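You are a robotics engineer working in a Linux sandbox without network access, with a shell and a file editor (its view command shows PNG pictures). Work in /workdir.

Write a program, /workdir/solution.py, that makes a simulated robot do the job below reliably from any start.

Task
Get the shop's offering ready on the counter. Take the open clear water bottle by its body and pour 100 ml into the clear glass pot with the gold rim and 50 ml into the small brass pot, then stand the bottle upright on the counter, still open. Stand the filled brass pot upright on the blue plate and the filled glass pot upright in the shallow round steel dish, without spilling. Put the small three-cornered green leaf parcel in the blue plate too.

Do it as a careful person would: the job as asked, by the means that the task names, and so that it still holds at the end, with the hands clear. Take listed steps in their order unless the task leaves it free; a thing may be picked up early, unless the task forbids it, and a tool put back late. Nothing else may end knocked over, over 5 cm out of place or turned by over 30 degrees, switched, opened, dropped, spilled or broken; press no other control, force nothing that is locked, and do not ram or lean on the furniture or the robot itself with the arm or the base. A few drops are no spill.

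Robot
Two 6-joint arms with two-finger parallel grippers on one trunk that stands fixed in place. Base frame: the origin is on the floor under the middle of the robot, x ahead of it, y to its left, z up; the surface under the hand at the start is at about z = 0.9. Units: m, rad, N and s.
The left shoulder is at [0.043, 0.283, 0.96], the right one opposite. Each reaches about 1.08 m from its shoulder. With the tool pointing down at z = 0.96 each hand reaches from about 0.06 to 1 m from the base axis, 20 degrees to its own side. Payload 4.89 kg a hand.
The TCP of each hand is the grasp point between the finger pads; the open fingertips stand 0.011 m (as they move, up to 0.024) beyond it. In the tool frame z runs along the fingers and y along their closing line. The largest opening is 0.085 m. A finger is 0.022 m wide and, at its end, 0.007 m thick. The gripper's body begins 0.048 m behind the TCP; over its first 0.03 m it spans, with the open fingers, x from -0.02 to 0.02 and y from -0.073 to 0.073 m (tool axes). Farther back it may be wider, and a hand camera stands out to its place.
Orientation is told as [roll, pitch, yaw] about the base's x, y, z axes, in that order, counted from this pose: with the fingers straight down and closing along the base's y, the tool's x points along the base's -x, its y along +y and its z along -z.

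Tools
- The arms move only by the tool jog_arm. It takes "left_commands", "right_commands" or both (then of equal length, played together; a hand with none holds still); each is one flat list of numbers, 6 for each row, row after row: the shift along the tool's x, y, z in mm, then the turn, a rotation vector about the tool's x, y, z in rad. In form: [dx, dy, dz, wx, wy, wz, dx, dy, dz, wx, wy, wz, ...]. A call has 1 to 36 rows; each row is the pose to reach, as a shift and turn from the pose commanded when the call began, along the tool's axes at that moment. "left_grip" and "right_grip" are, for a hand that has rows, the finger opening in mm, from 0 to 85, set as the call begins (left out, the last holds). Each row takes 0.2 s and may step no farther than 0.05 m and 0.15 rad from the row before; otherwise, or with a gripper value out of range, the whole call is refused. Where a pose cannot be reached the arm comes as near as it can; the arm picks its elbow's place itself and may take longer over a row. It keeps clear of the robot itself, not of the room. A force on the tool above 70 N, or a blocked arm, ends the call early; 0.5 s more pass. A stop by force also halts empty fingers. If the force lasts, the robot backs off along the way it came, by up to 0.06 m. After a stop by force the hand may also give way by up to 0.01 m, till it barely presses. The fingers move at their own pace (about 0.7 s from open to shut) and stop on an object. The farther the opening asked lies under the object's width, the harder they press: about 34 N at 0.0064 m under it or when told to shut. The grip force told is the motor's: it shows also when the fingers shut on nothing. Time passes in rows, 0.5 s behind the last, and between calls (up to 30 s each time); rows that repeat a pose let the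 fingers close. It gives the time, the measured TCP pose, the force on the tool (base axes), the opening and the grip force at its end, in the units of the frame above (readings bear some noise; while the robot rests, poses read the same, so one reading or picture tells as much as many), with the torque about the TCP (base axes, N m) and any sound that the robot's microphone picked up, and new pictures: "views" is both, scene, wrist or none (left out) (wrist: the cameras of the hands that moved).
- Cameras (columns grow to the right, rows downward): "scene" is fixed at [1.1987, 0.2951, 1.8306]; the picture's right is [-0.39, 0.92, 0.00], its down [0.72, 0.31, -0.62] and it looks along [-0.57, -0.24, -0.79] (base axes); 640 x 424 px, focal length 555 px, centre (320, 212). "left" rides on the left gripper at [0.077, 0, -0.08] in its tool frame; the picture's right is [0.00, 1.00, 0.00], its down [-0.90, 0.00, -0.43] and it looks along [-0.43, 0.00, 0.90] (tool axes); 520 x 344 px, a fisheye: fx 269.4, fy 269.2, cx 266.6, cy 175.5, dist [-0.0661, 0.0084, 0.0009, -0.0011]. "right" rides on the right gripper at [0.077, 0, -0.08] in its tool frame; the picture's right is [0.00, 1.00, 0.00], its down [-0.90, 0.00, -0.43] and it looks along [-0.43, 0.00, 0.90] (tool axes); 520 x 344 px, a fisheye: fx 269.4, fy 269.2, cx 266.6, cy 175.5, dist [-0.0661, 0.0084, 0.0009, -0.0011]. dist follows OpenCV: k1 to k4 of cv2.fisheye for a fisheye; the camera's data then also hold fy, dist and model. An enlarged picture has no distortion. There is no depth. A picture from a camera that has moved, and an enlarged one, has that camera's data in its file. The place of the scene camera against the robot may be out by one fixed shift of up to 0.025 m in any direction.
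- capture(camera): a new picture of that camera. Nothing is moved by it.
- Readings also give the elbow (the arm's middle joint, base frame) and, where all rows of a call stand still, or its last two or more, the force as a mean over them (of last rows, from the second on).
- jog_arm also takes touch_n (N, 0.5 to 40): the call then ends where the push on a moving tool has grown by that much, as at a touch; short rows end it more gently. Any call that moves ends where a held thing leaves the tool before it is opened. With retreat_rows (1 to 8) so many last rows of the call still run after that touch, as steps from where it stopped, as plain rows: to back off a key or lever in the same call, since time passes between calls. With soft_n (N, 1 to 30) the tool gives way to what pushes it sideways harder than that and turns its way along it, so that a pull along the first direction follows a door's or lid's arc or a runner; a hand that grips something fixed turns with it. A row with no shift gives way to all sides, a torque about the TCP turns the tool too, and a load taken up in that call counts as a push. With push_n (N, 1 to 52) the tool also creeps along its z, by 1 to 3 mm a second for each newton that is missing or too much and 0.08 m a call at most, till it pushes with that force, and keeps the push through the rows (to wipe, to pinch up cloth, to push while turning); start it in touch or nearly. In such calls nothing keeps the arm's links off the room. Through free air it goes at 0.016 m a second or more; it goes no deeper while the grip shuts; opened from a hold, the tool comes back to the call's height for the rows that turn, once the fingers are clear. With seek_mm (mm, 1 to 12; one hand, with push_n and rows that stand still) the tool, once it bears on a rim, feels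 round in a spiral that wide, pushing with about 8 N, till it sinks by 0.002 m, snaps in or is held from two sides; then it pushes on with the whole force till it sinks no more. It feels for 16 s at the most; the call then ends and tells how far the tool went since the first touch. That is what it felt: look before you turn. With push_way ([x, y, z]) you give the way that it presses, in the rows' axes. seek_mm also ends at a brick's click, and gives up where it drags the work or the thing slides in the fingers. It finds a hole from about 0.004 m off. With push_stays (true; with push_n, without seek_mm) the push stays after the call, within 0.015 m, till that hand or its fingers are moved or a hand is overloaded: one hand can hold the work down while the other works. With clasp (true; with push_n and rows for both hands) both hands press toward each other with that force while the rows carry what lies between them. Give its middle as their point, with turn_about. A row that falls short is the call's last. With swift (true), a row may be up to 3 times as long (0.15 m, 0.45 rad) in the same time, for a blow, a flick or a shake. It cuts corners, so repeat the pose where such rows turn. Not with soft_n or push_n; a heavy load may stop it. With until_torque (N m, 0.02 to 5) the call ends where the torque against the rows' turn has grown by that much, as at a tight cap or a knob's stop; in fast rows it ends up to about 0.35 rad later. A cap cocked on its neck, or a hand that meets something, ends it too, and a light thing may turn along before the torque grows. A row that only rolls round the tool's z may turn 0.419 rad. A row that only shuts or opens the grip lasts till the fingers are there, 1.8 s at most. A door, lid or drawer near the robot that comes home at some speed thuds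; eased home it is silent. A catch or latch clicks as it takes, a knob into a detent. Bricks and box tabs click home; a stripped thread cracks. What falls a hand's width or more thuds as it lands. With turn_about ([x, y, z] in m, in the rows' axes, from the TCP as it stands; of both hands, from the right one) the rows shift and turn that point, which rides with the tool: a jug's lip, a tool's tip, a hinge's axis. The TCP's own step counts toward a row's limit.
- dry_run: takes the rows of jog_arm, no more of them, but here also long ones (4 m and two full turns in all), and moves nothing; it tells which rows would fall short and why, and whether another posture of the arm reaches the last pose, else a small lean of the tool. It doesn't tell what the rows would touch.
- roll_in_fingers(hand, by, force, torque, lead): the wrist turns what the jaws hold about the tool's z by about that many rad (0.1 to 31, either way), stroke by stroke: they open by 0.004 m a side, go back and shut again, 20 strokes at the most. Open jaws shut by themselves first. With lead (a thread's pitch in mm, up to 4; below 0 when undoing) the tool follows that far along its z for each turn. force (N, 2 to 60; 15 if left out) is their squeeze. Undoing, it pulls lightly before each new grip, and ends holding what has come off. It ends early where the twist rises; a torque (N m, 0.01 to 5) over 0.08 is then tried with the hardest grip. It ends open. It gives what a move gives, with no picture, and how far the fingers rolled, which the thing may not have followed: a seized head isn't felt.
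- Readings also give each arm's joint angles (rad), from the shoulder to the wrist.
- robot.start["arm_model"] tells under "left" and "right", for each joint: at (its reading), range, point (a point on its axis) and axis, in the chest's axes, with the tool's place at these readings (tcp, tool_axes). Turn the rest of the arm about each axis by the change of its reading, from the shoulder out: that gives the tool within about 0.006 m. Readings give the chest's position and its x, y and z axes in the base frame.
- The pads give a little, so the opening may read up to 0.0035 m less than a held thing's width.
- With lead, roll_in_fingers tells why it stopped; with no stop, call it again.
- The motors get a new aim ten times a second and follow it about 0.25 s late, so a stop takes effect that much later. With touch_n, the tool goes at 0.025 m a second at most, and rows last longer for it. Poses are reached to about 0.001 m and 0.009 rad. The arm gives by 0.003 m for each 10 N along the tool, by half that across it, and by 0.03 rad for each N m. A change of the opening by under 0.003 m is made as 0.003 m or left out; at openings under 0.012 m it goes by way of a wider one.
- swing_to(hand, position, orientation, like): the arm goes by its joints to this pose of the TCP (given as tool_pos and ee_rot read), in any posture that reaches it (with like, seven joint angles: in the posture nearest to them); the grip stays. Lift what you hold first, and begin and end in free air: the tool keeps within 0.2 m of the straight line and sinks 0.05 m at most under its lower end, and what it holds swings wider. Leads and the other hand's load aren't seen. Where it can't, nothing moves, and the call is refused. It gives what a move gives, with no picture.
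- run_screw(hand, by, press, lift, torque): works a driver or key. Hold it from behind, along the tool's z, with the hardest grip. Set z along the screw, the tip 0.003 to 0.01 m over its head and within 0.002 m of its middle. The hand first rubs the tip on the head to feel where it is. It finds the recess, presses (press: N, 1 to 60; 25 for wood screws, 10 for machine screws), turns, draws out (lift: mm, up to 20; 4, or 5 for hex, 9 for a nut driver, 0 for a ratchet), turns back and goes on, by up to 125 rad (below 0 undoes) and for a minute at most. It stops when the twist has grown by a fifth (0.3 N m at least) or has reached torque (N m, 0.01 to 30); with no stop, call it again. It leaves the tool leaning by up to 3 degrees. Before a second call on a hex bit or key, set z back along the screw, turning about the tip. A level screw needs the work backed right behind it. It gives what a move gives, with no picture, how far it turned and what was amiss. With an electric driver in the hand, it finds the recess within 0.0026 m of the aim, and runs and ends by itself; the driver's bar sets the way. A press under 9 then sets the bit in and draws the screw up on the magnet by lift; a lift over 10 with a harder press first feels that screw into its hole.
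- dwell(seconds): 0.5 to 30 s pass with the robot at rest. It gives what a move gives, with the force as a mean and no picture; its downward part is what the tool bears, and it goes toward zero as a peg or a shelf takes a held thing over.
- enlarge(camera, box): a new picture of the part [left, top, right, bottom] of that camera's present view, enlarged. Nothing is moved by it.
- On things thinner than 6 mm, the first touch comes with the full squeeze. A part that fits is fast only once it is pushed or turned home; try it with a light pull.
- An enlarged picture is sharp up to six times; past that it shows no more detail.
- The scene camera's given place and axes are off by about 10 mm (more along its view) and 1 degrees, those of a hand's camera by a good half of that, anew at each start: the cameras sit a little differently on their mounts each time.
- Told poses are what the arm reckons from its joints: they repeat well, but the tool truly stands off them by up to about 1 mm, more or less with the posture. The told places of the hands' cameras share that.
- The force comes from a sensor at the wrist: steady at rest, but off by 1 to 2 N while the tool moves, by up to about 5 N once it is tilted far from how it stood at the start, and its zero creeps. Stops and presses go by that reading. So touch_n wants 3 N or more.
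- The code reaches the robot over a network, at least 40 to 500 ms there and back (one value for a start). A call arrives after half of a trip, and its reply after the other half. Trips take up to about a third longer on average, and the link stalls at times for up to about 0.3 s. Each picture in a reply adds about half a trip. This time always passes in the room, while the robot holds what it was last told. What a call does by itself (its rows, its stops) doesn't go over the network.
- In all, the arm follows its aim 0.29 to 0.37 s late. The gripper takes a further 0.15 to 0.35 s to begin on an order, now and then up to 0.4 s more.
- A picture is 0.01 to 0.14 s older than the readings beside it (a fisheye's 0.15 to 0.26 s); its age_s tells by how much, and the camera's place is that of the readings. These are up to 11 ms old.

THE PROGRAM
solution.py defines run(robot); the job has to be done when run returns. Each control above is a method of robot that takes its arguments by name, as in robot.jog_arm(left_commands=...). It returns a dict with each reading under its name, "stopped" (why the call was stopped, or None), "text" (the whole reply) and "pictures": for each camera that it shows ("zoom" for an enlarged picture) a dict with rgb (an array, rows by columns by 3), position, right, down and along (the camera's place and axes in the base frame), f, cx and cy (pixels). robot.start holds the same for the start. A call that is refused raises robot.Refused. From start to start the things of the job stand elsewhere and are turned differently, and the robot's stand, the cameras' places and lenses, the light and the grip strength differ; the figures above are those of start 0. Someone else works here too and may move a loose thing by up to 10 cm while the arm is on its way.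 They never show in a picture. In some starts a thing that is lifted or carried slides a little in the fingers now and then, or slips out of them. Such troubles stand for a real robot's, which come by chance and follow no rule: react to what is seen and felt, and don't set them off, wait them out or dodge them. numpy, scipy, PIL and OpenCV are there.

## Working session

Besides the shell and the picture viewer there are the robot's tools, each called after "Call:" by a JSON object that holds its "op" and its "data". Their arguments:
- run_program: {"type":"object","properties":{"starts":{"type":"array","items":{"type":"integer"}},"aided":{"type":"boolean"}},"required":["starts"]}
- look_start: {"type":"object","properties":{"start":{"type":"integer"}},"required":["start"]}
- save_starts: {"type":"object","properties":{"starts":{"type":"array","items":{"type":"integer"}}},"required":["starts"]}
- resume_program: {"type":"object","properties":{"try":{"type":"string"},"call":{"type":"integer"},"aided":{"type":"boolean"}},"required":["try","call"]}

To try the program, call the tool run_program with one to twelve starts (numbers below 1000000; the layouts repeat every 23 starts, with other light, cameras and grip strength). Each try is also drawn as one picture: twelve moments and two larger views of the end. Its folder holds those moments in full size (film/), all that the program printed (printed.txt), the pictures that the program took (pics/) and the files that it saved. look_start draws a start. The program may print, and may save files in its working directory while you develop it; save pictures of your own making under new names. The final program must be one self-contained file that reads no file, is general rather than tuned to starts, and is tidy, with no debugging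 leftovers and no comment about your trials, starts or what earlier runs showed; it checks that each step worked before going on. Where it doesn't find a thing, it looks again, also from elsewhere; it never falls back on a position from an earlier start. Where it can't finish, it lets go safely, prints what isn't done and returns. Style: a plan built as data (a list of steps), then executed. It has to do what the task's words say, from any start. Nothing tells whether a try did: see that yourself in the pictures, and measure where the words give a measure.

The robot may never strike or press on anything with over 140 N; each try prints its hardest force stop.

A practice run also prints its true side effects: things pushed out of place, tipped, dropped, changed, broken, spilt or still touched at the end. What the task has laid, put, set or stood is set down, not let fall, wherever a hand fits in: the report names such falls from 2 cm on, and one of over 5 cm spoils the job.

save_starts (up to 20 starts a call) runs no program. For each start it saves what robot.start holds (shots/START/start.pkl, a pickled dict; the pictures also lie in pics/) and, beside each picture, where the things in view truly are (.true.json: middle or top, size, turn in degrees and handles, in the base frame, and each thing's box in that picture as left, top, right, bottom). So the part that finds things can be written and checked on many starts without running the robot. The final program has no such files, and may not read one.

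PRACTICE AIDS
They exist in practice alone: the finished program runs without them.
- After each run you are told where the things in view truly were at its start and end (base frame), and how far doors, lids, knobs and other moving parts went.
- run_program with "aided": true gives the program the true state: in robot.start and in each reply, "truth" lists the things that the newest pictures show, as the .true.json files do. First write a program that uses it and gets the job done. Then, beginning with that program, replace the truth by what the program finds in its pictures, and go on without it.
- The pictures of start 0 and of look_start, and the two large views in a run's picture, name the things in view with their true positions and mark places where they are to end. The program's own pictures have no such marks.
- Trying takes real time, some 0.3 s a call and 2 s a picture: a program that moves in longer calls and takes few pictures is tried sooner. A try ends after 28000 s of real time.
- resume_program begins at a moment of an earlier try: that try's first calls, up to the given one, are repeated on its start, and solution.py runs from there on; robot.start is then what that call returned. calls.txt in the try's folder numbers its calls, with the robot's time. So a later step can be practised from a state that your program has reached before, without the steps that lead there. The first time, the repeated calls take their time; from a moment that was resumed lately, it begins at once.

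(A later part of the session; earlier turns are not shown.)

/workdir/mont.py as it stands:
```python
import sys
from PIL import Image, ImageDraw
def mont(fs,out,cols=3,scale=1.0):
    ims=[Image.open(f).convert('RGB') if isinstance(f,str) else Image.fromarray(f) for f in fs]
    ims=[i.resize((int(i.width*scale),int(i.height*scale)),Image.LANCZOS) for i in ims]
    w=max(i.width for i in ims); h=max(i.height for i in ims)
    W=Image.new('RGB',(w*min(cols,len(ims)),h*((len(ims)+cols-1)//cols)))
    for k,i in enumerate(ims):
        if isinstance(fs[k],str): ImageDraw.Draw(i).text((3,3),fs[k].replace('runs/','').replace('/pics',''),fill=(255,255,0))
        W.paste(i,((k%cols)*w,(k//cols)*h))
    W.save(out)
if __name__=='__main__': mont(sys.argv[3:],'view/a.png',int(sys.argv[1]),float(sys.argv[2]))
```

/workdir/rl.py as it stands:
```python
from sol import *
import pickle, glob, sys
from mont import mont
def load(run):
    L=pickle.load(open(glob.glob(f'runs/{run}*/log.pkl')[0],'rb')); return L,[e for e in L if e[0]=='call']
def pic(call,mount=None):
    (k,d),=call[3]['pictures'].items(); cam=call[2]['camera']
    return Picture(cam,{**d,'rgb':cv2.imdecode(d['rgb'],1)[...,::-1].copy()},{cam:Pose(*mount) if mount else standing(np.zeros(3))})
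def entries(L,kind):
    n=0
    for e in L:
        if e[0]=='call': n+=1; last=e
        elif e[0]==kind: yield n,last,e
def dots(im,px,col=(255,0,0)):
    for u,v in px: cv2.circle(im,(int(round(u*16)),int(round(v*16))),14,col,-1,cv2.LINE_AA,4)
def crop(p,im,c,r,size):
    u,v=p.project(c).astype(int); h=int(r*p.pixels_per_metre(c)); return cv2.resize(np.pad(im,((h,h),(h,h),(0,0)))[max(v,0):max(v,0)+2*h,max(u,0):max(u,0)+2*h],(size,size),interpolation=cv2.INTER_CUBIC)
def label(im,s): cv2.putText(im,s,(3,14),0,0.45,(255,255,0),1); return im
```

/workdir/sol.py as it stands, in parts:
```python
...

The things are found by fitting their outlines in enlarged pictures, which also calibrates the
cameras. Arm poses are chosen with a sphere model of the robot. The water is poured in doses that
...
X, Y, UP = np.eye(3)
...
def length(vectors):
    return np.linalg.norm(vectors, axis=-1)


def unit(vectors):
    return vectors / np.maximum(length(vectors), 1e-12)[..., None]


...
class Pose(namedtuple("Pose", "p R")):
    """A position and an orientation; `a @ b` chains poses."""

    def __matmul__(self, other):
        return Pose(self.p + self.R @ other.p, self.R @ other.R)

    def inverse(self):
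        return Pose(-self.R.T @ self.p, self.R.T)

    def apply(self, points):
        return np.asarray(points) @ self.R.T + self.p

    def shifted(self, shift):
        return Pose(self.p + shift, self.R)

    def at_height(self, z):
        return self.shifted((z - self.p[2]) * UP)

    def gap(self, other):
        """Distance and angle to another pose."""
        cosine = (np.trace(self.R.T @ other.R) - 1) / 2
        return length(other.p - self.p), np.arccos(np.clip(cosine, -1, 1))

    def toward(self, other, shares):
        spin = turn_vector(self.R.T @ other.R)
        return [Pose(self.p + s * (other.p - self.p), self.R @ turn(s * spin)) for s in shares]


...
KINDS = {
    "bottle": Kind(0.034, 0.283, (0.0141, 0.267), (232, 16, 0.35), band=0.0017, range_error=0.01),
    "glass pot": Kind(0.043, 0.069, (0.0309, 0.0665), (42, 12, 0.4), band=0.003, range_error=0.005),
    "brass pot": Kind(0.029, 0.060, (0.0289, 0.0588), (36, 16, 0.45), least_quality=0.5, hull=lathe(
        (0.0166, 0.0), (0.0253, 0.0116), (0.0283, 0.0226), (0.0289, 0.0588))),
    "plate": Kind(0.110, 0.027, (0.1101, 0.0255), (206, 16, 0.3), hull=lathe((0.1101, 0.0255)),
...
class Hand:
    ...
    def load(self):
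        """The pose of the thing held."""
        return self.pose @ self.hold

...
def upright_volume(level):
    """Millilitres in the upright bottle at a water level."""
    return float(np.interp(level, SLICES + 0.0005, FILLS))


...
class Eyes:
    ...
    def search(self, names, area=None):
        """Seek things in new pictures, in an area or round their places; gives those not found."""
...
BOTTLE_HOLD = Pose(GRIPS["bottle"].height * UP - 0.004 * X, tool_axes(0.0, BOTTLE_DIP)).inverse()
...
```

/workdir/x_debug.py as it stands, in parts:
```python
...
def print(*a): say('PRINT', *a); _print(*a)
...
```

Call:
{"op": "run_program", "data": {"starts": [1069,1070,1071,1072,1073,1074,1075,1076,1077,1078,1079,1080]}}

```text
start 1069: the program ran to its end; ended at 364 s after 336 calls; force stops 0; side effects: none; picture: runs/028_start1069/film.png
truly, at the start (base frame, m): water bottle middle [0.624, -0.099, 1.041], turned -126.0 degrees; glass pot middle [0.592, -0.35, 0.934], turned -180.0 degrees; brass pot middle [0.665, 0.031, 0.93], turned 58.0 degrees; counter top top [0.823, 0.001, 0.9], turned -90.0 degrees; blue plate middle [0.574, 0.41, 0.913], turned 90.0 degrees; parts dish middle [0.591, -0.639, 0.911], turned 101.0 degrees; leaf parcel middle [0.527, 0.113, 0.91], turned -161.0 degrees
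truly, at the end (base frame, m): water bottle middle [0.723, -0.184, 1.041], turned -58.0 degrees; glass pot middle [0.589, -0.636, 0.938], turned 151.0 degrees; brass pot middle [0.576, 0.448, 0.934], turned 88.0 degrees; counter top top [0.823, 0.001, 0.9], turned -90.0 degrees; blue plate middle [0.574, 0.41, 0.913], turned 90.0 degrees; parts dish middle [0.591, -0.639, 0.911], turned 101.0 degrees; leaf parcel middle [0.557, 0.388, 0.916], turned -131.0 degrees
truly, parts that move: large silver reel bail turns from 0 (shut) to 118 (open) degrees: -0 at the start, -0 to -0 on the way, -0 at the end; large silver reel rotor turns from 0 (shut) to 360 (open) degrees: 0 at the start, 0 to 0 on the way, 0 at the end; small silver reel rotor turns from 0 (shut) to 360 (open) degrees: -0 at the start, -0 to -0 on the way, -0 at the end; small silver reel bail turns from 0 (shut) to 118 (open) degrees: -0 at the start, -0 to -0 on the way, -0 at the end; small silver reel crank turns from 0 (shut) to 360 (open) degrees: -0 at the start, -0 to -0 on the way, -0 at the end; bronze reel bail turns from 0 (shut) to 118 (open) degrees: -0 at the start, -0 to -0 on the way, -0 at the end; medium silver reel rotor turns from 0 (shut) to 360 (open) degrees: -0 at the start, -0 to -0 on the way, -0 at the end; medium silver reel crank turns from 0 (shut) to 360 (open) degrees: -0 at the start, -0 to -0 on the way, -0 at the end
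Poured 98 ml into the glass pot
Poured 53 ml into the brass pot
The bottle holds 157 ml less than before
Done

start 1070: the program ran to its end; ended at 367 s after 317 calls; force stops 0; side effects: none; picture: runs/028_start1070/film.png
truly, at the start (base frame, m): water bottle middle [0.521, -0.069, 1.041], turned -72.0 degrees; glass pot middle [0.502, -0.246, 0.934], turned -159.0 degrees; brass pot middle [0.467, 0.075, 0.93], turned -72.0 degrees; counter top top [0.773, 0.05, 0.9], turned -90.0 degrees; blue plate middle [0.624, 0.32, 0.913], turned -80.0 degrees; parts dish middle [0.606, -0.511, 0.911], turned -135.0 degrees; leaf parcel middle [0.578, 0.034, 0.91], turned -2.0 degrees
truly, at the end (base frame, m): water bottle middle [0.676, -0.158, 1.041], turned -120.0 degrees; glass pot middle [0.606, -0.513, 0.938], turned 169.0 degrees; brass pot middle [0.623, 0.354, 0.934], turned -26.0 degrees; counter top top [0.773, 0.05, 0.9], turned -90.0 degrees; blue plate middle [0.624, 0.32, 0.913], turned -80.0 degrees; parts dish middle [0.606, -0.511, 0.911], turned -135.0 degrees; leaf parcel middle [0.606, 0.28, 0.916], turned -41.0 degrees
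truly, parts that move: small silver reel rotor turns from 0 (shut) to 360 (open) degrees: -0 at the start, -0 to -0 on the way, -0 at the end; bronze reel bail turns from 0 (shut) to 118 (open) degrees: -0 at the start, -0 to -0 on the way, -0 at the end; large silver reel bail turns from 0 (shut) to 118 (open) degrees: -0 at the start, -0 to -0 on the way, -0 at the end; large silver reel rotor turns from 0 (shut) to 360 (open) degrees: 0 at the start, 0 to 0 on the way, 0 at the end; medium silver reel rotor turns from 0 (shut) to 360 (open) degrees: -0 at the start, -0 to -0 on the way, -0 at the end; small silver reel crank turns from 0 (shut) to 360 (open) degrees: -0 at the start, -0 to -0 on the way, -0 at the end; small silver reel anti-reverse switch turns from -22 (shut) to 22 (open) degrees: -22 at the start, -22 to -22 on the way, -22 at the end; small silver reel grip turns from 0 (shut) to 360 (open) degrees: 0 at the start, 0 to 0 on the way, 0 at the end
Poured 102 ml into the glass pot
Poured 48 ml into the brass pot
The bottle holds 146 ml less than before
Done

start 1071: the program ran to its end; ended at 380 s after 348 calls; force stops 0; side effects: none; picture: runs/028_start1071/film.png
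truly, at the start (base frame, m): water bottle middle [0.569, -0.066, 1.041], turned 10.0 degrees; glass pot middle [0.527, -0.198, 0.934], turned -20.0 degrees; brass pot middle [0.505, 0.201, 0.93], turned 7.0 degrees; counter top top [0.773, 0.051, 0.9], turned -90.0 degrees; blue plate middle [0.598, 0.418, 0.913], turned 100.0 degrees; parts dish middle [0.529, -0.375, 0.911], turned 70.0 degrees; leaf parcel middle [0.663, 0.051, 0.91], turned -166.0 degrees
truly, at the end (base frame, m): water bottle middle [0.653, -0.131, 1.041], turned 87.0 degrees; glass pot middle [0.528, -0.376, 0.938], turned -50.0 degrees; brass pot middle [0.579, 0.447, 0.934], turned 37.0 degrees; counter top top [0.773, 0.051, 0.9], turned -90.0 degrees; blue plate middle [0.598, 0.418, 0.913], turned 100.0 degrees; parts dish middle [0.529, -0.375, 0.911], turned 70.0 degrees; leaf parcel middle [0.597, 0.388, 0.917], turned -101.0 degrees
truly, parts that move: small silver reel rotor turns from 0 (shut) to 360 (open) degrees: -0 at the start, -0 to -0 on the way, -0 at the end; small silver reel bail turns from 0 (shut) to 118 (open) degrees: -0 at the start, -0 to -0 on the way, -0 at the end; bronze reel bail turns from 0 (shut) to 118 (open) degrees: -0 at the start, -0 to -0 on the way, -0 at the end; large silver reel bail turns from 0 (shut) to 118 (open) degrees: -0 at the start, -0 to -0 on the way, -0 at the end; large silver reel rotor turns from 0 (shut) to 360 (open) degrees: 0 at the start, 0 to 0 on the way, 0 at the end; medium silver reel rotor turns from 0 (shut) to 360 (open) degrees: -0 at the start, -0 to -0 on the way, -0 at the end; medium silver reel bail turns from 0 (shut) to 118 (open) degrees: -0 at the start, -0 to -0 on the way, -0 at the end; small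 silver reel crank turns from 0 (shut) to 360 (open) degrees: -0 at the start, -0 to -0 on the way, -0 at the end
Poured 101 ml into the glass pot
Poured 50 ml into the brass pot
The bottle holds 151 ml less than before
Done

start 1072: the program ran to its end; ended at 482 s after 321 calls; force stops 0; side effects: none; picture: runs/028_start1072/film.png
truly, at the start (base frame, m): water bottle middle [0.621, -0.094, 1.041], turned 78.0 degrees; glass pot middle [0.75, -0.307, 0.934], turned 8.0 degrees; brass pot middle [0.68, 0.075, 0.93], turned -27.0 degrees; counter top top [0.823, 0.05, 0.9], turned -90.0 degrees; blue plate middle [0.632, 0.391, 0.913], turned 25.0 degrees; parts dish middle [0.645, -0.503, 0.911], turned 175.0 degrees; leaf parcel middle [0.532, 0.147, 0.91], turned -9.0 degrees
truly, at the end (base frame, m): water bottle middle [0.625, -0.137, 1.041], turned 138.0 degrees; glass pot middle [0.644, -0.503, 0.938], turned -17.0 degrees; brass pot middle [0.633, 0.428, 0.934], turned 1.0 degrees; counter top top [0.823, 0.05, 0.9], turned -90.0 degrees; blue plate middle [0.632, 0.391, 0.913], turned 25.0 degrees; parts dish middle [0.645, -0.503, 0.911], turned 175.0 degrees; leaf parcel middle [0.615, 0.354, 0.914], turned -45.0 degrees
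truly, parts that move: large silver reel bail turns from 0 (shut) to 118 (open) degrees: -0 at the start, -0 to -0 on the way, -0 at the end; large silver reel rotor turns from 0 (shut) to 360 (open) degrees: 0 at the start, 0 to 0 on the way, 0 at the end; small silver reel rotor turns from 0 (shut) to 360 (open) degrees: -0 at the start, -0 to -0 on the way, -0 at the end; small silver reel bail turns from 0 (shut) to 118 (open) degrees: -0 at the start, -0 to -0 on the way, -0 at the end; medium silver reel rotor turns from 0 (shut) to 360 (open) degrees: -0 at the start, -0 to -0 on the way, -0 at the end; medium silver reel crank turns from 0 (shut) to 360 (open) degrees: -0 at the start, -0 to -0 on the way, -0 at the end; small silver reel crank turns from 0 (shut) to 360 (open) degrees: -0 at the start, -0 to -0 on the way, -0 at the end; bronze reel rotor turns from 0 (shut) to 360 (open) degrees: -0 at the start, -0 to -0 on the way, -0 at the end
Poured 100 ml into the glass pot
Poured 50 ml into the brass pot
The bottle holds 146 ml less than before
Done

start 1073: the program ran to its end; ended at 403 s after 348 calls; force stops 0; side effects: none; picture: runs/028_start1073/film.png
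truly, at the start (base frame, m): water bottle middle [0.543, -0.081, 1.041], turned -126.0 degrees; glass pot middle [0.566, -0.234, 0.934], turned -127.0 degrees; brass pot middle [0.538, 0.045, 0.93], turned 117.0 degrees; counter top top [0.773, 0.001, 0.9], turned -90.0 degrees; blue plate middle [0.552, 0.528, 0.913], turned 46.0 degrees; parts dish middle [0.478, -0.506, 0.911], turned -2.0 degrees; leaf parcel middle [0.576, 0.258, 0.91], turned 144.0 degrees
truly, at the end (base frame, m): water bottle middle [0.676, -0.029, 1.041], turned -153.0 degrees; glass pot middle [0.477, -0.505, 0.938], turned -158.0 degrees; brass pot middle [0.551, 0.564, 0.934], turned 172.0 degrees; counter top top [0.773, 0.001, 0.9], turned -90.0 degrees; blue plate middle [0.552, 0.528, 0.913], turned 46.0 degrees; parts dish middle [0.478, -0.506, 0.911], turned -2.0 degrees; leaf parcel middle [0.553, 0.502, 0.916], turned -117.0 degrees
truly, parts that move: bronze reel bail turns from 0 (shut) to 118 (open) degrees: -0 at the start, -0 to -0 on the way, -0 at the end; bronze reel rotor turns from 0 (shut) to 360 (open) degrees: -0 at the start, -0 to -0 on the way, -0 at the end; small silver reel bail turns from 0 (shut) to 118 (open) degrees: -0 at the start, -0 to -0 on the way, -0 at the end; small silver reel rotor turns from 0 (shut) to 360 (open) degrees: -0 at the start, -0 to -0 on the way, -0 at the end; large silver reel bail turns from 0 (shut) to 118 (open) degrees: -0 at the start, -0 to -0 on the way, -0 at the end; medium silver reel rotor turns from 0 (shut) to 360 (open) degrees: -0 at the start, -0 to -0 on the way, -0 at the end; large silver reel rotor turns from 0 (shut) to 360 (open) degrees: 0 at the start, 0 to 0 on the way, 0 at the end; medium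 silver reel bail turns from 0 (shut) to 118 (open) degrees: -0 at the start, -0 to -0 on the way, -0 at the end
Poured 101 ml into the glass pot
Poured 61 ml into the brass pot
The bottle holds 146 ml less than before
Done

start 1074: the program ran to its end; ended at 346 s after 342 calls; force stops 0; side effects: none; picture: runs/028_start1074/film.png
truly, at the start (base frame, m): water bottle middle [0.507, 0.034, 1.041], turned 157.0 degrees; glass pot middle [0.574, -0.212, 0.934], turned 167.0 degrees; brass pot middle [0.708, 0.154, 0.93], turned -168.0 degrees; counter top top [0.773, 0.1, 0.9], turned -90.0 degrees; blue plate middle [0.575, 0.592, 0.913], turned -92.0 degrees; parts dish middle [0.526, -0.438, 0.911], turned 60.0 degrees; leaf parcel middle [0.582, 0.179, 0.91], turned -152.0 degrees
truly, at the end (base frame, m): water bottle middle [0.532, -0.011, 1.041], turned -165.0 degrees; glass pot middle [0.53, -0.444, 0.938], turned 154.0 degrees; brass pot middle [0.575, 0.63, 0.934], turned -153.0 degrees; counter top top [0.773, 0.1, 0.9], turned -90.0 degrees; blue plate middle [0.575, 0.592, 0.913], turned -92.0 degrees; parts dish middle [0.526, -0.438, 0.911], turned 60.0 degrees; leaf parcel middle [0.578, 0.563, 0.916], turned -118.0 degrees
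truly, parts that move: small silver reel rotor turns from 0 (shut) to 360 (open) degrees: -0 at the start, -0 to -0 on the way, -0 at the end; small silver reel bail turns from 0 (shut) to 118 (open) degrees: -0 at the start, -0 to -0 on the way, -0 at the end; large silver reel bail turns from 0 (shut) to 118 (open) degrees: -0 at the start, -0 to -0 on the way, -0 at the end; large silver reel rotor turns from 0 (shut) to 360 (open) degrees: 0 at the start, 0 to 0 on the way, 0 at the end; bronze reel bail turns from 0 (shut) to 118 (open) degrees: -0 at the start, -0 to -0 on the way, -0 at the end; small silver reel crank turns from 0 (shut) to 360 (open) degrees: -0 at the start, -0 to -0 on the way, -0 at the end; medium silver reel rotor turns from 0 (shut) to 360 (open) degrees: -0 at the start, -0 to -0 on the way, -0 at the end; medium silver reel bail turns from 0 (shut) to 118 (open) degrees: -0 at the start, -0 to -0 on the way, -0 at the end
Poured 99 ml into the glass pot
Poured 48 ml into the brass pot
The bottle holds 153 ml less than before
Done

start 1075: the program ran to its end; ended at 372 s after 326 calls; force stops 0; side effects: none; picture: runs/028_start1075/film.png
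truly, at the start (base frame, m): water bottle middle [0.637, -0.034, 1.041], turned -131.0 degrees; glass pot middle [0.606, -0.235, 0.934], turned 148.0 degrees; brass pot middle [0.656, 0.204, 0.93], turned 61.0 degrees; counter top top [0.873, 0.05, 0.9], turned -90.0 degrees; blue plate middle [0.626, 0.433, 0.913], turned -173.0 degrees; parts dish middle [0.681, -0.438, 0.911], turned -125.0 degrees; leaf parcel middle [0.78, 0.202, 0.91], turned -179.0 degrees
truly, at the end (base frame, m): water bottle middle [0.605, -0.012, 1.041], turned -100.0 degrees; glass pot middle [0.68, -0.437, 0.938], turned 131.0 degrees; brass pot middle [0.608, 0.463, 0.934], turned 76.0 degrees; counter top top [0.873, 0.05, 0.9], turned -90.0 degrees; blue plate middle [0.626, 0.433, 0.913], turned -173.0 degrees; parts dish middle [0.681, -0.438, 0.911], turned -125.0 degrees; leaf parcel middle [0.626, 0.402, 0.917], turned -103.0 degrees
truly, parts that move: large silver reel bail turns from 0 (shut) to 118 (open) degrees: -0 at the start, -0 to -0 on the way, -0 at the end; large silver reel rotor turns from 0 (shut) to 360 (open) degrees: 0 at the start, 0 to 0 on the way, 0 at the end; small silver reel rotor turns from 0 (shut) to 360 (open) degrees: -0 at the start, -0 to -0 on the way, -0 at the end; small silver reel crank turns from 0 (shut) to 360 (open) degrees: -0 at the start, -0 to -0 on the way, -0 at the end; bronze reel rotor turns from 0 (shut) to 360 (open) degrees: -0 at the start, -0 to -0 on the way, -0 at the end; bronze reel bail turns from 0 (shut) to 118 (open) degrees: -0 at the start, -0 to -0 on the way, -0 at the end; medium silver reel rotor turns from 0 (shut) to 360 (open) degrees: -0 at the start, -0 to -0 on the way, -0 at the end; small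 silver reel bail turns from 0 (shut) to 118 (open) degrees: -0 at the start, -0 to -0 on the way, -0 at the end
Poured 98 ml into the glass pot
Poured 51 ml into the brass pot
The bottle holds 152 ml less than before
Done

start 1076: the program ran to its end; ended at 403 s after 339 calls; force stops 0; side effects: none; picture: runs/028_start1076/film.png
truly, at the start (base frame, m): water bottle middle [0.612, -0.145, 1.041], turned -27.0 degrees; glass pot middle [0.475, -0.238, 0.934], turned 12.0 degrees; brass pot middle [0.508, -0.012, 0.93], turned -83.0 degrees; counter top top [0.773, 0.0, 0.9], turned -90.0 degrees; blue plate middle [0.518, 0.531, 0.913], turned -35.0 degrees; parts dish middle [0.583, -0.366, 0.911], turned -94.0 degrees; leaf parcel middle [0.672, 0.072, 0.91], turned 152.0 degrees
truly, at the end (base frame, m): water bottle middle [0.652, -0.152, 1.041], turned -2.0 degrees; glass pot middle [0.584, -0.367, 0.938], turned -19.0 degrees; brass pot middle [0.5, 0.56, 0.934], turned -27.0 degrees; counter top top [0.773, 0.0, 0.9], turned -90.0 degrees; blue plate middle [0.518, 0.531, 0.913], turned -35.0 degrees; parts dish middle [0.583, -0.366, 0.911], turned -94.0 degrees; leaf parcel middle [0.518, 0.498, 0.917], turned -103.0 degrees
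truly, parts that move: bronze reel bail turns from 0 (shut) to 118 (open) degrees: -0 at the start, -0 to -0 on the way, -0 at the end; bronze reel rotor turns from 0 (shut) to 360 (open) degrees: -0 at the start, -0 to -0 on the way, -0 at the end; small silver reel bail turns from 0 (shut) to 118 (open) degrees: -0 at the start, -0 to -0 on the way, -0 at the end; large silver reel bail turns from 0 (shut) to 118 (open) degrees: -0 at the start, -0 to -0 on the way, -0 at the end; large silver reel rotor turns from 0 (shut) to 360 (open) degrees: 0 at the start, 0 to 0 on the way, 0 at the end; medium silver reel rotor turns from 0 (shut) to 360 (open) degrees: -0 at the start, -0 to -0 on the way, -0 at the end; small silver reel rotor turns from 0 (shut) to 360 (open) degrees: -0 at the start, -0 to -0 on the way, -0 at the end; small silver reel crank turns from 0 (shut) to 360 (open) degrees: -0 at the start, -0 to -0 on the way, -0 at the end
Poured 105 ml into the glass pot
Poured 51 ml into the brass pot
The bottle holds 154 ml less than before
Done

start 1077: the program ran to its end; ended at 510 s after 370 calls; force stops 0; side effects: none; picture: runs/028_start1077/film.png
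truly, at the start (base frame, m): water bottle middle [0.693, 0.137, 1.041], turned 56.0 degrees; glass pot middle [0.732, -0.128, 0.934], turned -64.0 degrees; brass pot middle [0.778, 0.245, 0.93], turned 35.0 degrees; counter top top [0.823, 0.1, 0.9], turned -90.0 degrees; blue plate middle [0.609, 0.552, 0.913], turned 18.0 degrees; parts dish middle [0.527, -0.186, 0.911], turned -105.0 degrees; leaf parcel middle [0.551, 0.057, 0.91], turned -112.0 degrees
truly, at the end (base frame, m): water bottle middle [0.745, 0.09, 1.041], turned 27.0 degrees; glass pot middle [0.527, -0.187, 0.938], turned -93.0 degrees; brass pot middle [0.609, 0.587, 0.934], turned 47.0 degrees; counter top top [0.823, 0.1, 0.9], turned -90.0 degrees; blue plate middle [0.609, 0.552, 0.913], turned 18.0 degrees; parts dish middle [0.527, -0.186, 0.911], turned -105.0 degrees; leaf parcel middle [0.609, 0.514, 0.914], turned -22.0 degrees
truly, parts that move: medium silver reel rotor turns from 0 (shut) to 360 (open) degrees: -0 at the start, -0 to -0 on the way, -0 at the end; medium silver reel crank turns from 0 (shut) to 360 (open) degrees: -0 at the start, -0 to -0 on the way, -0 at the end; large silver reel bail turns from 0 (shut) to 118 (open) degrees: -0 at the start, -0 to -0 on the way, -0 at the end; medium silver reel bail turns from 0 (shut) to 118 (open) degrees: -0 at the start, -0 to -0 on the way, -0 at the end; small silver reel rotor turns from 0 (shut) to 360 (open) degrees: -0 at the start, -0 to -0 on the way, -0 at the end; small silver reel crank turns from 0 (shut) to 360 (open) degrees: -0 at the start, -0 to -0 on the way, -0 at the end; bronze reel rotor turns from 0 (shut) to 360 (open) degrees: -0 at the start, -0 to -0 on the way, -0 at the end; bronze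 reel bail turns from 0 (shut) to 118 (open) degrees: -0 at the start, -0 to -0 on the way, -0 at the end
Poured 103 ml into the glass pot
Poured 48 ml into the brass pot
The bottle holds 148 ml less than before
put the parcel in the plate: the parcel has slipped out of the fingers
put the parcel in the plate: the parcel has slipped out of the fingers
Done

start 1078: the program ran to its end; ended at 518 s after 333 calls; force stops 0; side effects: none; picture: runs/028_start1078/film.png
truly, at the start (base frame, m): water bottle middle [0.525, 0.074, 1.041], turned -77.0 degrees; glass pot middle [0.615, -0.153, 0.934], turned 129.0 degrees; brass pot middle [0.711, 0.109, 0.93], turned 173.0 degrees; counter top top [0.773, 0.1, 0.9], turned -90.0 degrees; blue plate middle [0.56, 0.479, 0.913], turned -80.0 degrees; parts dish middle [0.546, -0.322, 0.911], turned -162.0 degrees; leaf parcel middle [0.585, 0.236, 0.91], turned -128.0 degrees
truly, at the end (base frame, m): water bottle middle [0.535, 0.01, 1.041], turned -109.0 degrees; glass pot middle [0.547, -0.323, 0.938], turned 117.0 degrees; brass pot middle [0.558, 0.514, 0.934], turned -171.0 degrees; counter top top [0.773, 0.1, 0.9], turned -90.0 degrees; blue plate middle [0.56, 0.479, 0.913], turned -80.0 degrees; parts dish middle [0.546, -0.322, 0.911], turned -162.0 degrees; leaf parcel middle [0.561, 0.448, 0.917], turned -118.0 degrees
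truly, parts that move: small silver reel rotor turns from 0 (shut) to 360 (open) degrees: -0 at the start, -0 to -0 on the way, -0 at the end; large silver reel bail turns from 0 (shut) to 118 (open) degrees: -0 at the start, -0 to -0 on the way, -0 at the end; medium silver reel rotor turns from 0 (shut) to 360 (open) degrees: -0 at the start, -0 to -0 on the way, -0 at the end; large silver reel rotor turns from 0 (shut) to 360 (open) degrees: 0 at the start, 0 to 0 on the way, 0 at the end; medium silver reel bail turns from 0 (shut) to 118 (open) degrees: -0 at the start, -0 to -0 on the way, -0 at the end; medium silver reel anti-reverse switch turns from -22 (shut) to 22 (open) degrees: -22 at the start, -22 to -22 on the way, -22 at the end; medium silver reel crank turns from 0 (shut) to 360 (open) degrees: -0 at the start, -0 to -0 on the way, -0 at the end; bronze reel rotor turns from 0 (shut) to 360 (open) degrees: -0 at the start, -0 to -0 on the way, -0 at the end
Poured 99 ml into the glass pot
Poured 51 ml into the brass pot
The bottle holds 153 ml less than before
Done

start 1079: the program ran to its end; ended at 464 s after 343 calls; force stops 0; side effects: none; picture: runs/028_start1079/film.png
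truly, at the start (base frame, m): water bottle middle [0.473, -0.132, 1.041], turned -66.0 degrees; glass pot middle [0.645, -0.174, 0.934], turned 128.0 degrees; brass pot middle [0.514, 0.014, 0.93], turned 99.0 degrees; counter top top [0.773, 0.05, 0.9], turned -90.0 degrees; blue plate middle [0.554, 0.427, 0.913], turned -138.0 degrees; parts dish middle [0.497, -0.446, 0.911], turned -3.0 degrees; leaf parcel middle [0.497, 0.174, 0.91], turned -50.0 degrees; bottle cap middle [0.72, -0.05, 0.908], turned -90.0 degrees
truly, at the end (base frame, m): water bottle middle [0.677, 0.038, 1.041], turned -18.0 degrees; glass pot middle [0.495, -0.445, 0.938], turned 99.0 degrees; brass pot middle [0.556, 0.463, 0.934], turned 144.0 degrees; counter top top [0.773, 0.05, 0.9], turned -90.0 degrees; blue plate middle [0.554, 0.427, 0.913], turned -138.0 degrees; parts dish middle [0.497, -0.446, 0.911], turned -3.0 degrees; leaf parcel middle [0.537, 0.387, 0.916], turned -44.0 degrees
truly, parts that move: small silver reel rotor turns from 0 (shut) to 360 (open) degrees: -0 at the start, -0 to -0 on the way, -0 at the end; bronze reel bail turns from 0 (shut) to 118 (open) degrees: -0 at the start, -0 to -0 on the way, -0 at the end; large silver reel bail turns from 0 (shut) to 118 (open) degrees: -0 at the start, -0 to -0 on the way, -0 at the end; medium silver reel bail turns from 0 (shut) to 118 (open) degrees: -0 at the start, -0 to -0 on the way, -0 at the end; medium silver reel rotor turns from 0 (shut) to 360 (open) degrees: -0 at the start, -0 to -0 on the way, -0 at the end; large silver reel rotor turns from 0 (shut) to 360 (open) degrees: 0 at the start, 0 to 0 on the way, 0 at the end; small silver reel crank turns from 0 (shut) to 360 (open) degrees: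 -0 at the start, -0 to -0 on the way, -0 at the end; bronze reel rotor turns from 0 (shut) to 360 (open) degrees: -0 at the start, -0 to -0 on the way, -0 at the end
Poured 105 ml into the glass pot
Poured 53 ml into the brass pot
The bottle holds 158 ml less than before
Done

start 1080: the program ran to its end; ended at 556 s after 353 calls; force stops 0; side effects: none; picture: runs/028_start1080/film.png
truly, at the start (base frame, m): water bottle middle [0.655, -0.033, 1.041], turned 92.0 degrees; glass pot middle [0.74, -0.212, 0.934], turned 137.0 degrees; brass pot middle [0.688, 0.115, 0.93], turned 74.0 degrees; counter top top [0.823, 0.101, 0.9], turned -90.0 degrees; blue plate middle [0.582, 0.431, 0.913], turned 14.0 degrees; parts dish middle [0.664, -0.401, 0.911], turned 28.0 degrees; leaf parcel middle [0.554, 0.184, 0.91], turned -89.0 degrees
truly, at the end (base frame, m): water bottle middle [0.623, -0.067, 1.041], turned 122.0 degrees; glass pot middle [0.662, -0.4, 0.938], turned 123.0 degrees; brass pot middle [0.583, 0.468, 0.934], turned 127.0 degrees; counter top top [0.823, 0.101, 0.9], turned -90.0 degrees; blue plate middle [0.582, 0.431, 0.913], turned 14.0 degrees; parts dish middle [0.664, -0.401, 0.911], turned 28.0 degrees; leaf parcel middle [0.565, 0.39, 0.916], turned -43.0 degrees
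truly, parts that move: large silver reel bail turns from 0 (shut) to 118 (open) degrees: -0 at the start, -0 to -0 on the way, -0 at the end; large silver reel rotor turns from 0 (shut) to 360 (open) degrees: 0 at the start, 0 to 0 on the way, 0 at the end; medium silver reel rotor turns from 0 (shut) to 360 (open) degrees: -0 at the start, -0 to -0 on the way, -0 at the end; small silver reel rotor turns from 0 (shut) to 360 (open) degrees: -0 at the start, -0 to -0 on the way, -0 at the end; medium silver reel crank turns from 0 (shut) to 360 (open) degrees: -0 at the start, -0 to -0 on the way, -0 at the end; small silver reel crank turns from 0 (shut) to 360 (open) degrees: -0 at the start, -0 to -0 on the way, -0 at the end; small silver reel anti-reverse switch turns from -22 (shut) to 22 (open) degrees: -22 at the start, -22 to -22 on the way, -22 at the end; small silver reel grip turns from 0 (shut) to 360 (open) degrees: 0 at the start, 0 to 0 on the way, 0 at the end
Poured 101 ml into the glass pot
Poured 51 ml into the brass pot
The bottle holds 152 ml less than before
Done
```

```bash
cd /workdir; grep -E 'level|DOSE|BOOK|VOLUME|PRINT|hold turn|STANCE| ring ' runs/028_start1073/log.txt | cut -c1-130
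```

```text
  29.9   level right q0.65 [  0.    0.  176.4] 589.3 az-83 #54
  29.9   level left q0.55 [-1.000e+00  1.000e-01  1.758e+02] 587.3 az85 #55
  29.9   level scene q0.72 [  0.    0.  176.6] 590.0 az60 #56
  29.9 VOLUME 588.4850419105026
  74.8 STANCE left glass pot [315. -90.] 0.0
  76.7   ring right 0.36 [ 0.4644 -0.1282  1.1667] #84
  76.7   ring scene 0.56 [ 0.463  -0.1297  1.1659] #85
  76.7   hold turn -0.69 ring [ -1.7   0.  -14.9] w 0.0635 sd 0.5
  79.0   level right q0.62 [ -1.    0.2 176.7] 590.4 az78 #87
  79.0   level scene q0.76 [  0.   -0.  176.1] 588.4 az-167 #88
  79.0 VOLUME 590.4953444711788
  85.1   ring right 0.46 [ 0.5468 -0.2025  1.0124] #90
  85.1   ring scene 0.48 [ 0.5464 -0.2044  1.0131] #91
  85.1   hold turn -3.78 ring [ -9.1   0.  -19.9] w 0.0635 sd 0.6
  87.7   ring right 0.46 [ 0.5459 -0.2121  1.0147] #94
  87.7   ring scene 0.41 [ 0.5454 -0.2123  1.0147] #95
  87.7   hold turn -3.7 ring [ -8.8   0.  -20.1] w 0.0635 sd 0.6
  89.8   BOOK glass pot +72.0 poured 72.0 volume 518.5 surplus 0.0
  89.8   DOSE 72.0 rows 28 as if 590.5
 103.8   ring right 0.39 [ 0.4637 -0.1318  1.1795] #101
 103.8   ring scene 0.54 [ 0.4621 -0.1335  1.1788] #102
 103.8   hold turn -3.56 ring [ -8.4   0.  -21.2] w 0.0631 sd 0.5
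 105.6   level right q0.64 [ -1.9   0.4 158.2] 527.8 az77 #104
 105.6   level scene q0.50 [-1.000e-01  6.000e-01  1.572e+02] 524.4 az-168 #105
 105.6 VOLUME 528.297278131214
 105.6   BOOK glass pot -9.8 poured 62.2 volume 528.3 surplus 0.0
 112.2   ring right 0.44 [ 0.5461 -0.2081  1.0098] #107
 112.2   ring scene 0.4 [ 0.5453 -0.2085  1.01  ] #108
 112.2   hold turn -5.02 ring [-11.5   0.  -25.5] w 0.0635 sd 0.5
 114.5   ring right 0.43 [ 0.5463 -0.2124  1.0105] #111
 114.5   ring scene 0.36 [ 0.5456 -0.213   1.0106] #112
 114.5   hold turn -5.38 ring [-12.4   0.  -25.5] w 0.0635 sd 0.6
 116.7   BOOK glass pot +26.3 poured 88.5 volume 502.0 surplus -5.9
 116.7   DOSE 26.3 rows 11 as if 522.4
 127.3   ring right 0.39 [ 0.4633 -0.1308  1.1794] #118
 127.3   ring scene 0.54 [ 0.4622 -0.1324  1.1789] #119
 127.3   hold turn -5.14 ring [-11.7   0.  -26.8] w 0.0631 sd 0.5
 129.2   level right q0.63 [ -2.6   0.6 151. ] 503.7 az77 #121
 129.2   level scene q0.32 [ 0.000e+00 -1.000e-01  1.492e+02] 497.6 az-167 #122
 129.2 VOLUME 503.62816218070645
 129.2   BOOK glass pot -1.7 poured 86.9 volume 503.6 surplus -5.9
 135.5   ring right 0.43 [ 0.5487 -0.2088  1.0086] #124
 135.5   ring scene 0.38 [ 0.5478 -0.2098  1.0088] #125
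 135.5   hold turn -7.03 ring [-15.8   0.  -28.8] w 0.0635 sd 0.5
 137.8   ring right 0.43 [ 0.5465 -0.2133  1.0098] #128
 137.8   ring scene 0.35 [ 0.5458 -0.2139  1.0098] #129
 137.8   hold turn -7.07 ring [-15.9   0.  -28.8] w 0.0635 sd 0.6
 139.8   BOOK glass pot +11.1 poured 98.0 volume 492.5 surplus -6.9
 139.8   DOSE 11.1 rows 5 as if 496.7
 149.3   ring right 0.38 [ 0.4632 -0.1312  1.1798] #135
 149.3   ring scene 0.55 [ 0.462  -0.133   1.1789] #136
 149.3   hold turn -6.85 ring [-15.3   0.  -29.7] w 0.0631 sd 0.5
 151.1   level right q0.50 [ -5.1   1.1 147.3] 491.0 az78 #138
 151.1 VOLUME 489.0558316397333
 151.1   BOOK glass pot +3.5 poured 101.4 volume 489.1 surplus -6.9
 160.9 STANCE left brass pot [315. -90.] 0.0
 162.8   ring right 0.35 [0.4338 0.1486 1.1817] #153
 162.8   ring scene 0.55 [0.4325 0.1471 1.1791] #154
 162.8   hold turn -6.67 ring [-14.9   0.  -29.3] w 0.0631 sd 0.5
 164.6   level right q0.51 [ -2.3   3.2 148.7] 495.7 az36 #156
 164.6   level scene q0.42 [0.000e+00 1.000e-01 1.441e+02] 480.1 az177 #157
 164.6 VOLUME 493.1407158352248
 170.9   ring right 0.36 [0.5166 0.0668 1.0091] #159
 170.9   ring scene 0.5 [0.5158 0.0654 1.0082] #160
 170.9   hold turn -6.82 ring [-15.2   0.  -29.4] w 0.0635 sd 0.5
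 173.0   BOOK brass pot +33.0 poured 33.0 volume 460.1 surplus -2.9
 173.0   DOSE 33.0 rows 13 as if 490.3
 184.2   ring right 0.35 [0.4344 0.1471 1.181 ] #166
 184.2   ring scene 0.54 [0.4347 0.1469 1.1808] #167
 184.2   hold turn -6.8 ring [-15.2   0.  -29.3] w 0.0631 sd 0.5
 186.0   level right q0.45 [ -1.4   2.  140.3] 467.3 az35 #169
 186.0 VOLUME 462.02316936367276
 186.0   BOOK brass pot -1.9 poured 31.1 volume 462.0 surplus -2.9
 192.0   ring right 0.36 [0.5182 0.0661 1.0078] #171
 192.0   ring scene 0.51 [0.5178 0.0652 1.0068] #172
 192.0   hold turn -6.77 ring [-15.2   0.  -29.2] w 0.0635 sd 0.5
 194.1   BOOK brass pot +14.9 poured 46.0 volume 447.1 surplus -4.0
 194.1   DOSE 14.9 rows 6 as if 458.0
 203.7   ring right 0.35 [0.4346 0.1484 1.1807] #178
 203.7   ring scene 0.54 [0.4348 0.1486 1.1803] #179
 203.7   hold turn -6.83 ring [-15.3   0.  -29.1] w 0.0631 sd 0.5
 205.6   level right q0.46 [ -1.1   1.6 136.5] 454.5 az36 #181
 205.6 VOLUME 450.4950490128731
 205.6   BOOK brass pot -3.4 poured 42.6 volume 450.5 surplus -4.0
 211.6   ring right 0.36 [0.5181 0.0659 1.0076] #183
 211.6   ring scene 0.52 [0.5175 0.0652 1.0066] #184
 211.6   hold turn -6.83 ring [-15.3   0.  -29.1] w 0.0635 sd 0.5
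 213.7   BOOK brass pot +7.2 poured 49.9 volume 443.3 surplus -6.0
 213.7   DOSE 7.2 rows 5 as if 444.5
 223.2   ring right 0.35 [0.4346 0.1486 1.1811] #190
 223.2   ring scene 0.54 [0.435  0.1487 1.1811] #191
 223.2   hold turn -6.68 ring [-15.    0.  -29.2] w 0.0631 sd 0.5
 225.0   level right q0.50 [ -3.1   4.4 133.5] 444.4 az36 #193
 225.0 VOLUME 432.0268202946533
 225.0   BOOK brass pot +11.2 poured 61.1 volume 432.0 surplus -6.0
 237.6   ring scene 0.53 [ 0.6758 -0.0349  1.1809] #203
 237.6   ring right 0.0 [ 0.6671 -0.0166  1.1369] #204
 237.6   hold turn -6.83 ring [-15.2   0.  -29.6] w 0.0631 sd 1.2
 245.8 PRINT Poured 101 ml into the glass pot
 245.8 PRINT Poured 61 ml into the brass pot
 245.8   level scene q0.69 [  0.    0.  133.3] 443.8 az68 #213
 245.8   level right q0.62 [ -0.7   0.7 132.5] 441.1 az-132 #214
 245.8 VOLUME 442.29717636742953
 245.8 PRINT The bottle holds 146 ml less than before
 403.4 PRINT Done
```

```bash
cd /workdir; cat > t58.py <<'E'
# gather the logged gauges: runs -> gauges2.pkl
from rl import *
import re, os
G=pickle.load(open('gauges2.pkl','rb')) if os.path.exists('gauges2.pkl') else {}
for d in sorted(glob.glob('runs/02[6-9]_*')+glob.glob('runs/0[3-9]*_*')):
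    if d in G or not os.path.exists(d+'/log.pkl'): continue
    L=pickle.load(open(d+'/log.pkl','rb'))
    T=[l for l in open(d+'/log.txt') if re.match(r' *[\d.]+ +level ',l)]
    S=[l for l in open(d+'/log.txt') if re.match(r' *[\d.]+ +(VOLUME|STANCE|SEIZED \w+ bottle)',l)]
    marks=[];cur=[]
    for l in S:
        if 'VOLUME' in l: marks.append(cur);cur=[]
        else: cur.append(l.split()[1])
    out=[];cur=[];hold=None;k=0;dose=0
    for e in L:
        if e[0]=='call': last=e
        elif e[0]=='hold': hold=Pose(*e[1])
        elif e[0]=='dose': dose+=e[2]
        elif e[0]=='level':
            l=np.array(re.search(r'\[(.*?)\]',T[k]).group(1).split(),float)/1e3;k+=1; l[2]=e[2][0]
            b=Pose(*e[3]); (c,dd),=last[3]['pictures'].items()
            ax=np.array([dd['right'],dd['down'],dd['along']]).T; eye=(Pose(np.array(dd['position']),ax)@Pose(*e[4])).p
            cur.append(dict(cam=e[1],q=e[2][1],l=l,eye=b.inverse().apply(eye),n=sum(x[0]=='call' for x in L[:L.index(last)+1]) if 0 else None))
        elif e[0]=='volume':
            out.append(dict(v=e[1],s=cur,hold=tuple(hold) if hold and b.p[2]>0.9005 else None,marks=marks[len(out)],dose=dose));cur=[];dose=0
    G[d]=out
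pickle.dump(G,open('gauges2.pkl','wb')); print(len(G))
E
python t58.py
cat > t59.py <<'E'
from sol import *
import pickle,sys
G=pickle.load(open('gauges2.pkl','rb')); ring=KINDS['bottle'].middle
def fit(g,x0,play,lat):
    for lq,lc in((0.3,2),(0.44,1)):
        S=[s for s in g['s'] if s['q']>lq]
        if len(S)<lc: continue
        def res(m):
            r=[]
            for s in S:
                ray=unit(s['l']-s['eye']); a=unit(np.cross(UP,ray)); b=np.cross(ray,a); d=m-s['l']; r+=[d@a/lat,d@b/0.0006]
            return np.r_[r,(m[0]-x0)/play,m[1]/0.0006]
        f=least_squares(res,S[0]['l'])
        if length(f.fun)<8: return upright_volume(ring[2]-length(ring-f.x)),f.x[0],np.sqrt(np.linalg.inv(f.jac.T@f.jac)[0,0])
    return None,x0,play
def run(gs,mode,base,k,lat):
    V=[];x=0;r0=BOTTLE_HOLD.apply(ring);sd=0
    for g in gs:
        if g['hold'] is None: V.append(fit(g,0,0.001,lat)[0]); continue
        if 'SEIZED' in g['marks']: x=0;r0=BOTTLE_HOLD.apply(ring);sd=0
        r=Pose(*g['hold']).apply(ring)
        if mode=='old': V.append(fit(g,0,base+k*length(r-BOTTLE_HOLD.apply(ring)),lat)[0])
        else:
            first='STANCE' in g['marks']
            play=base+k*length(r-r0)+(0.001 if first else 0)
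            if mode=='kal': play=np.hypot(play,sd)
            v,x,sd=fit(g,x,play,lat); V.append(v); r0=r
    return V
def score(*a,show=False):
    E=[];J=[]
    for d,gs in G.items():
        V=run(gs,*a); idx=[i for i,g in enumerate(gs) if 'STANCE' in g['marks']]
        if len(idx)!=2 or None in V: continue
        last=max(i for i,g in enumerate(gs) if g['hold'])
        a1,a2=V[idx[0]]-V[idx[1]-1],V[idx[1]]-V[last]; st=V[0]-V[-1]
        E.append(a1+a2-st); J+=[V[0]-V[idx[0]],V[idx[1]-1]-V[idx[1]],V[last]-V[-1]]
        if show: print(d[5:],f'{a1:.0f} {a2:.0f} stand {st:.0f} err {E[-1]:+.1f} jumps',np.round(J[-3:],1),'slide',round(1e3*length(Pose(*gs[last]['hold']).apply(ring)-BOTTLE_HOLD.apply(ring))))
    E=np.array(E);J=np.array(J); print(a,len(E),f'total mean {E.mean():.1f} rms {np.sqrt((E**2).mean()):.2f} max {abs(E).max():.1f} | jumps rms {np.sqrt((J**2).mean()):.2f} max {abs(J).max():.1f}')
if __name__=='__main__':
    score('old',.0015,.25,.0006,show=True)
    score('old',.0015,.25,.0015); score('old',.0015,.12,.0015); score('old',.0005,0,.0015)
    for mode in('inc','kal'):
        for base in(.0003,.001):
            for k in(.12,.25):
                for lat in(.0006,.0015): score(mode,base,k,lat)
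E
python t59.py
```

```text
28
026_start1022 106 53 stand 156 err +2.6 jumps [ 1.1 -4.   0.3] slide 19
026_start1051 101 51 stand 152 err +0.4 jumps [ 2.6  0.6 -3.6] slide 8
026_start1052 100 49 stand 150 err -0.8 jumps [-2.4  8.3 -5. ] slide 2
026_start1055 98 48 stand 144 err +1.6 jumps [ 0.6 -2.7  0.5] slide 9
027_start1057 101 53 stand 156 err -2.0 jumps [ 2.2 -3.5  3.3] slide 1
027_start1058 99 51 stand 149 err +0.3 jumps [ 3.2 -1.9 -1.6] slide 3
027_start1059 103 48 stand 155 err -3.9 jumps [ 1.8  4.6 -2.5] slide 2
027_start1060 99 53 stand 153 err -0.6 jumps [ 2.7 -1.8 -0.4] slide 5
027_start1061 98 48 stand 145 err +1.6 jumps [-0.4 -1.2  0. ] slide 3
027_start1062 100 53 stand 154 err -0.4 jumps [-3.9  4.3 -0. ] slide 1
027_start1063 100 54 stand 153 err +0.8 jumps [ 1.4  1.4 -3.6] slide 1
027_start1064 99 52 stand 149 err +1.5 jumps [ 0.7 -2.3  0.1] slide 1
027_start1065 101 50 stand 156 err -5.2 jumps [ 2.2  3.2 -0.2] slide 1
027_start1066 99 50 stand 148 err +0.3 jumps [ 2.2 -0.7 -1.8] slide 1
027_start1067 98 49 stand 142 err +4.2 jumps [ 3.4 -0.5 -7.1] slide 1
027_start1068 104 50 stand 153 err +1.2 jumps [ 0.7 -3.4  1.6] slide 2
028_start1069 98 53 stand 157 err -6.0 jumps [ 1.2  5.5 -0.8] slide 29
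028_start1070 102 48 stand 146 err +3.4 jumps [-1.3  0.8 -2.8] slide 2
028_start1071 101 50 stand 151 err -0.5 jumps [-0.6 -2.   3. ] slide 3
028_start1072 100 49 stand 146 err +3.1 jumps [-1.7 -3.5  2.1] slide 18
028_start1073 101 61 stand 146 err +16.5 jumps [ -2.   -4.1 -10.4] slide 33
028_start1074 99 48 stand 153 err -5.9 jumps [ 3.2  3.3 -0.7] slide 3
028_start1075 98 51 stand 152 err -2.3 jumps [ 0.6 -0.7  2.4] slide 2
028_start1076 105 51 stand 154 err +2.5 jumps [-0.7 -1.1 -0.7] slide 2
028_start1077 102 48 stand 148 err +1.8 jumps [-2.1 -0.8  1.2] slide 13
028_start1078 99 51 stand 153 err -3.0 jumps [ 1.  -0.3  2.3] slide 3
028_start1079 105 53 stand 158 err -0.6 jumps [ 3.3 -2.  -0.6] slide 2
028_start1080 101 51 stand 152 err +0.1 jumps [ 0.1 -1.5  1.2] slide 21
('old', 0.0015, 0.25, 0.0006) 28 total mean 0.4 rms 4.09 max 16.5 | jumps rms 2.79 max 10.4
('old', 0.0015, 0.25, 0.0015) 28 total mean 0.4 rms 3.75 max 14.9 | jumps rms 2.50 max 9.6
('old', 0.0015, 0.12, 0.0015) 28 total mean 0.2 rms 3.47 max 12.9 | jumps rms 2.40 max 7.7
('old', 0.0005, 0, 0.0015) 28 total mean -1.0 rms 2.53 max 6.2 | jumps rms 2.43 max 6.5
('inc', 0.0003, 0.12, 0.0006) 28 total mean -0.5 rms 2.87 max 7.7 | jumps rms 2.37 max 7.6
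('inc', 0.0003, 0.12, 0.0015) 28 total mean -0.7 rms 2.67 max 5.7 | jumps rms 2.21 max 6.5
('inc', 0.0003, 0.25, 0.0006) 28 total mean -0.3 rms 2.90 max 8.4 | jumps rms 2.41 max 8.0
('inc', 0.0003, 0.25, 0.0015) 28 total mean -0.5 rms 2.66 max 6.4 | jumps rms 2.21 max 5.8
('inc', 0.001, 0.12, 0.0006) 28 total mean 0.1 rms 3.23 max 10.7 | jumps rms 2.64 max 8.5
('inc', 0.001, 0.12, 0.0015) 28 total mean -0.1 rms 2.68 max 7.4 | jumps rms 2.33 max 6.0
('inc', 0.001, 0.25, 0.0006) 28 total mean 0.2 rms 3.27 max 11.1 | jumps rms 2.67 max 8.6
('inc', 0.001, 0.25, 0.0015) 28 total mean -0.0 rms 2.71 max 7.9 | jumps rms 2.36 max 6.2
('kal', 0.0003, 0.12, 0.0006) 28 total mean -0.2 rms 2.99 max 9.0 | jumps rms 2.50 max 7.8
('kal', 0.0003, 0.12, 0.0015) 28 total mean -0.2 rms 2.57 max 6.6 | jumps rms 2.29 max 5.3
('kal', 0.0003, 0.25, 0.0006) 28 total mean -0.1 rms 3.04 max 9.6 | jumps rms 2.55 max 8.1
('kal', 0.0003, 0.25, 0.0015) 28 total mean -0.1 rms 2.61 max 7.2 | jumps rms 2.31 max 5.6
('kal', 0.001, 0.12, 0.0006) 28 total mean 0.2 rms 3.41 max 12.0 | jumps rms 2.71 max 8.5
('kal', 0.001, 0.12, 0.0015) 28 total mean 0.2 rms 2.81 max 8.8 | jumps rms 2.45 max 6.1
('kal', 0.001, 0.25, 0.0006) 28 total mean 0.3 rms 3.43 max 12.3 | jumps rms 2.73 max 8.7
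('kal', 0.001, 0.25, 0.0015) 28 total mean 0.3 rms 2.85 max 9.2 | jumps rms 2.48 max 6.3
```

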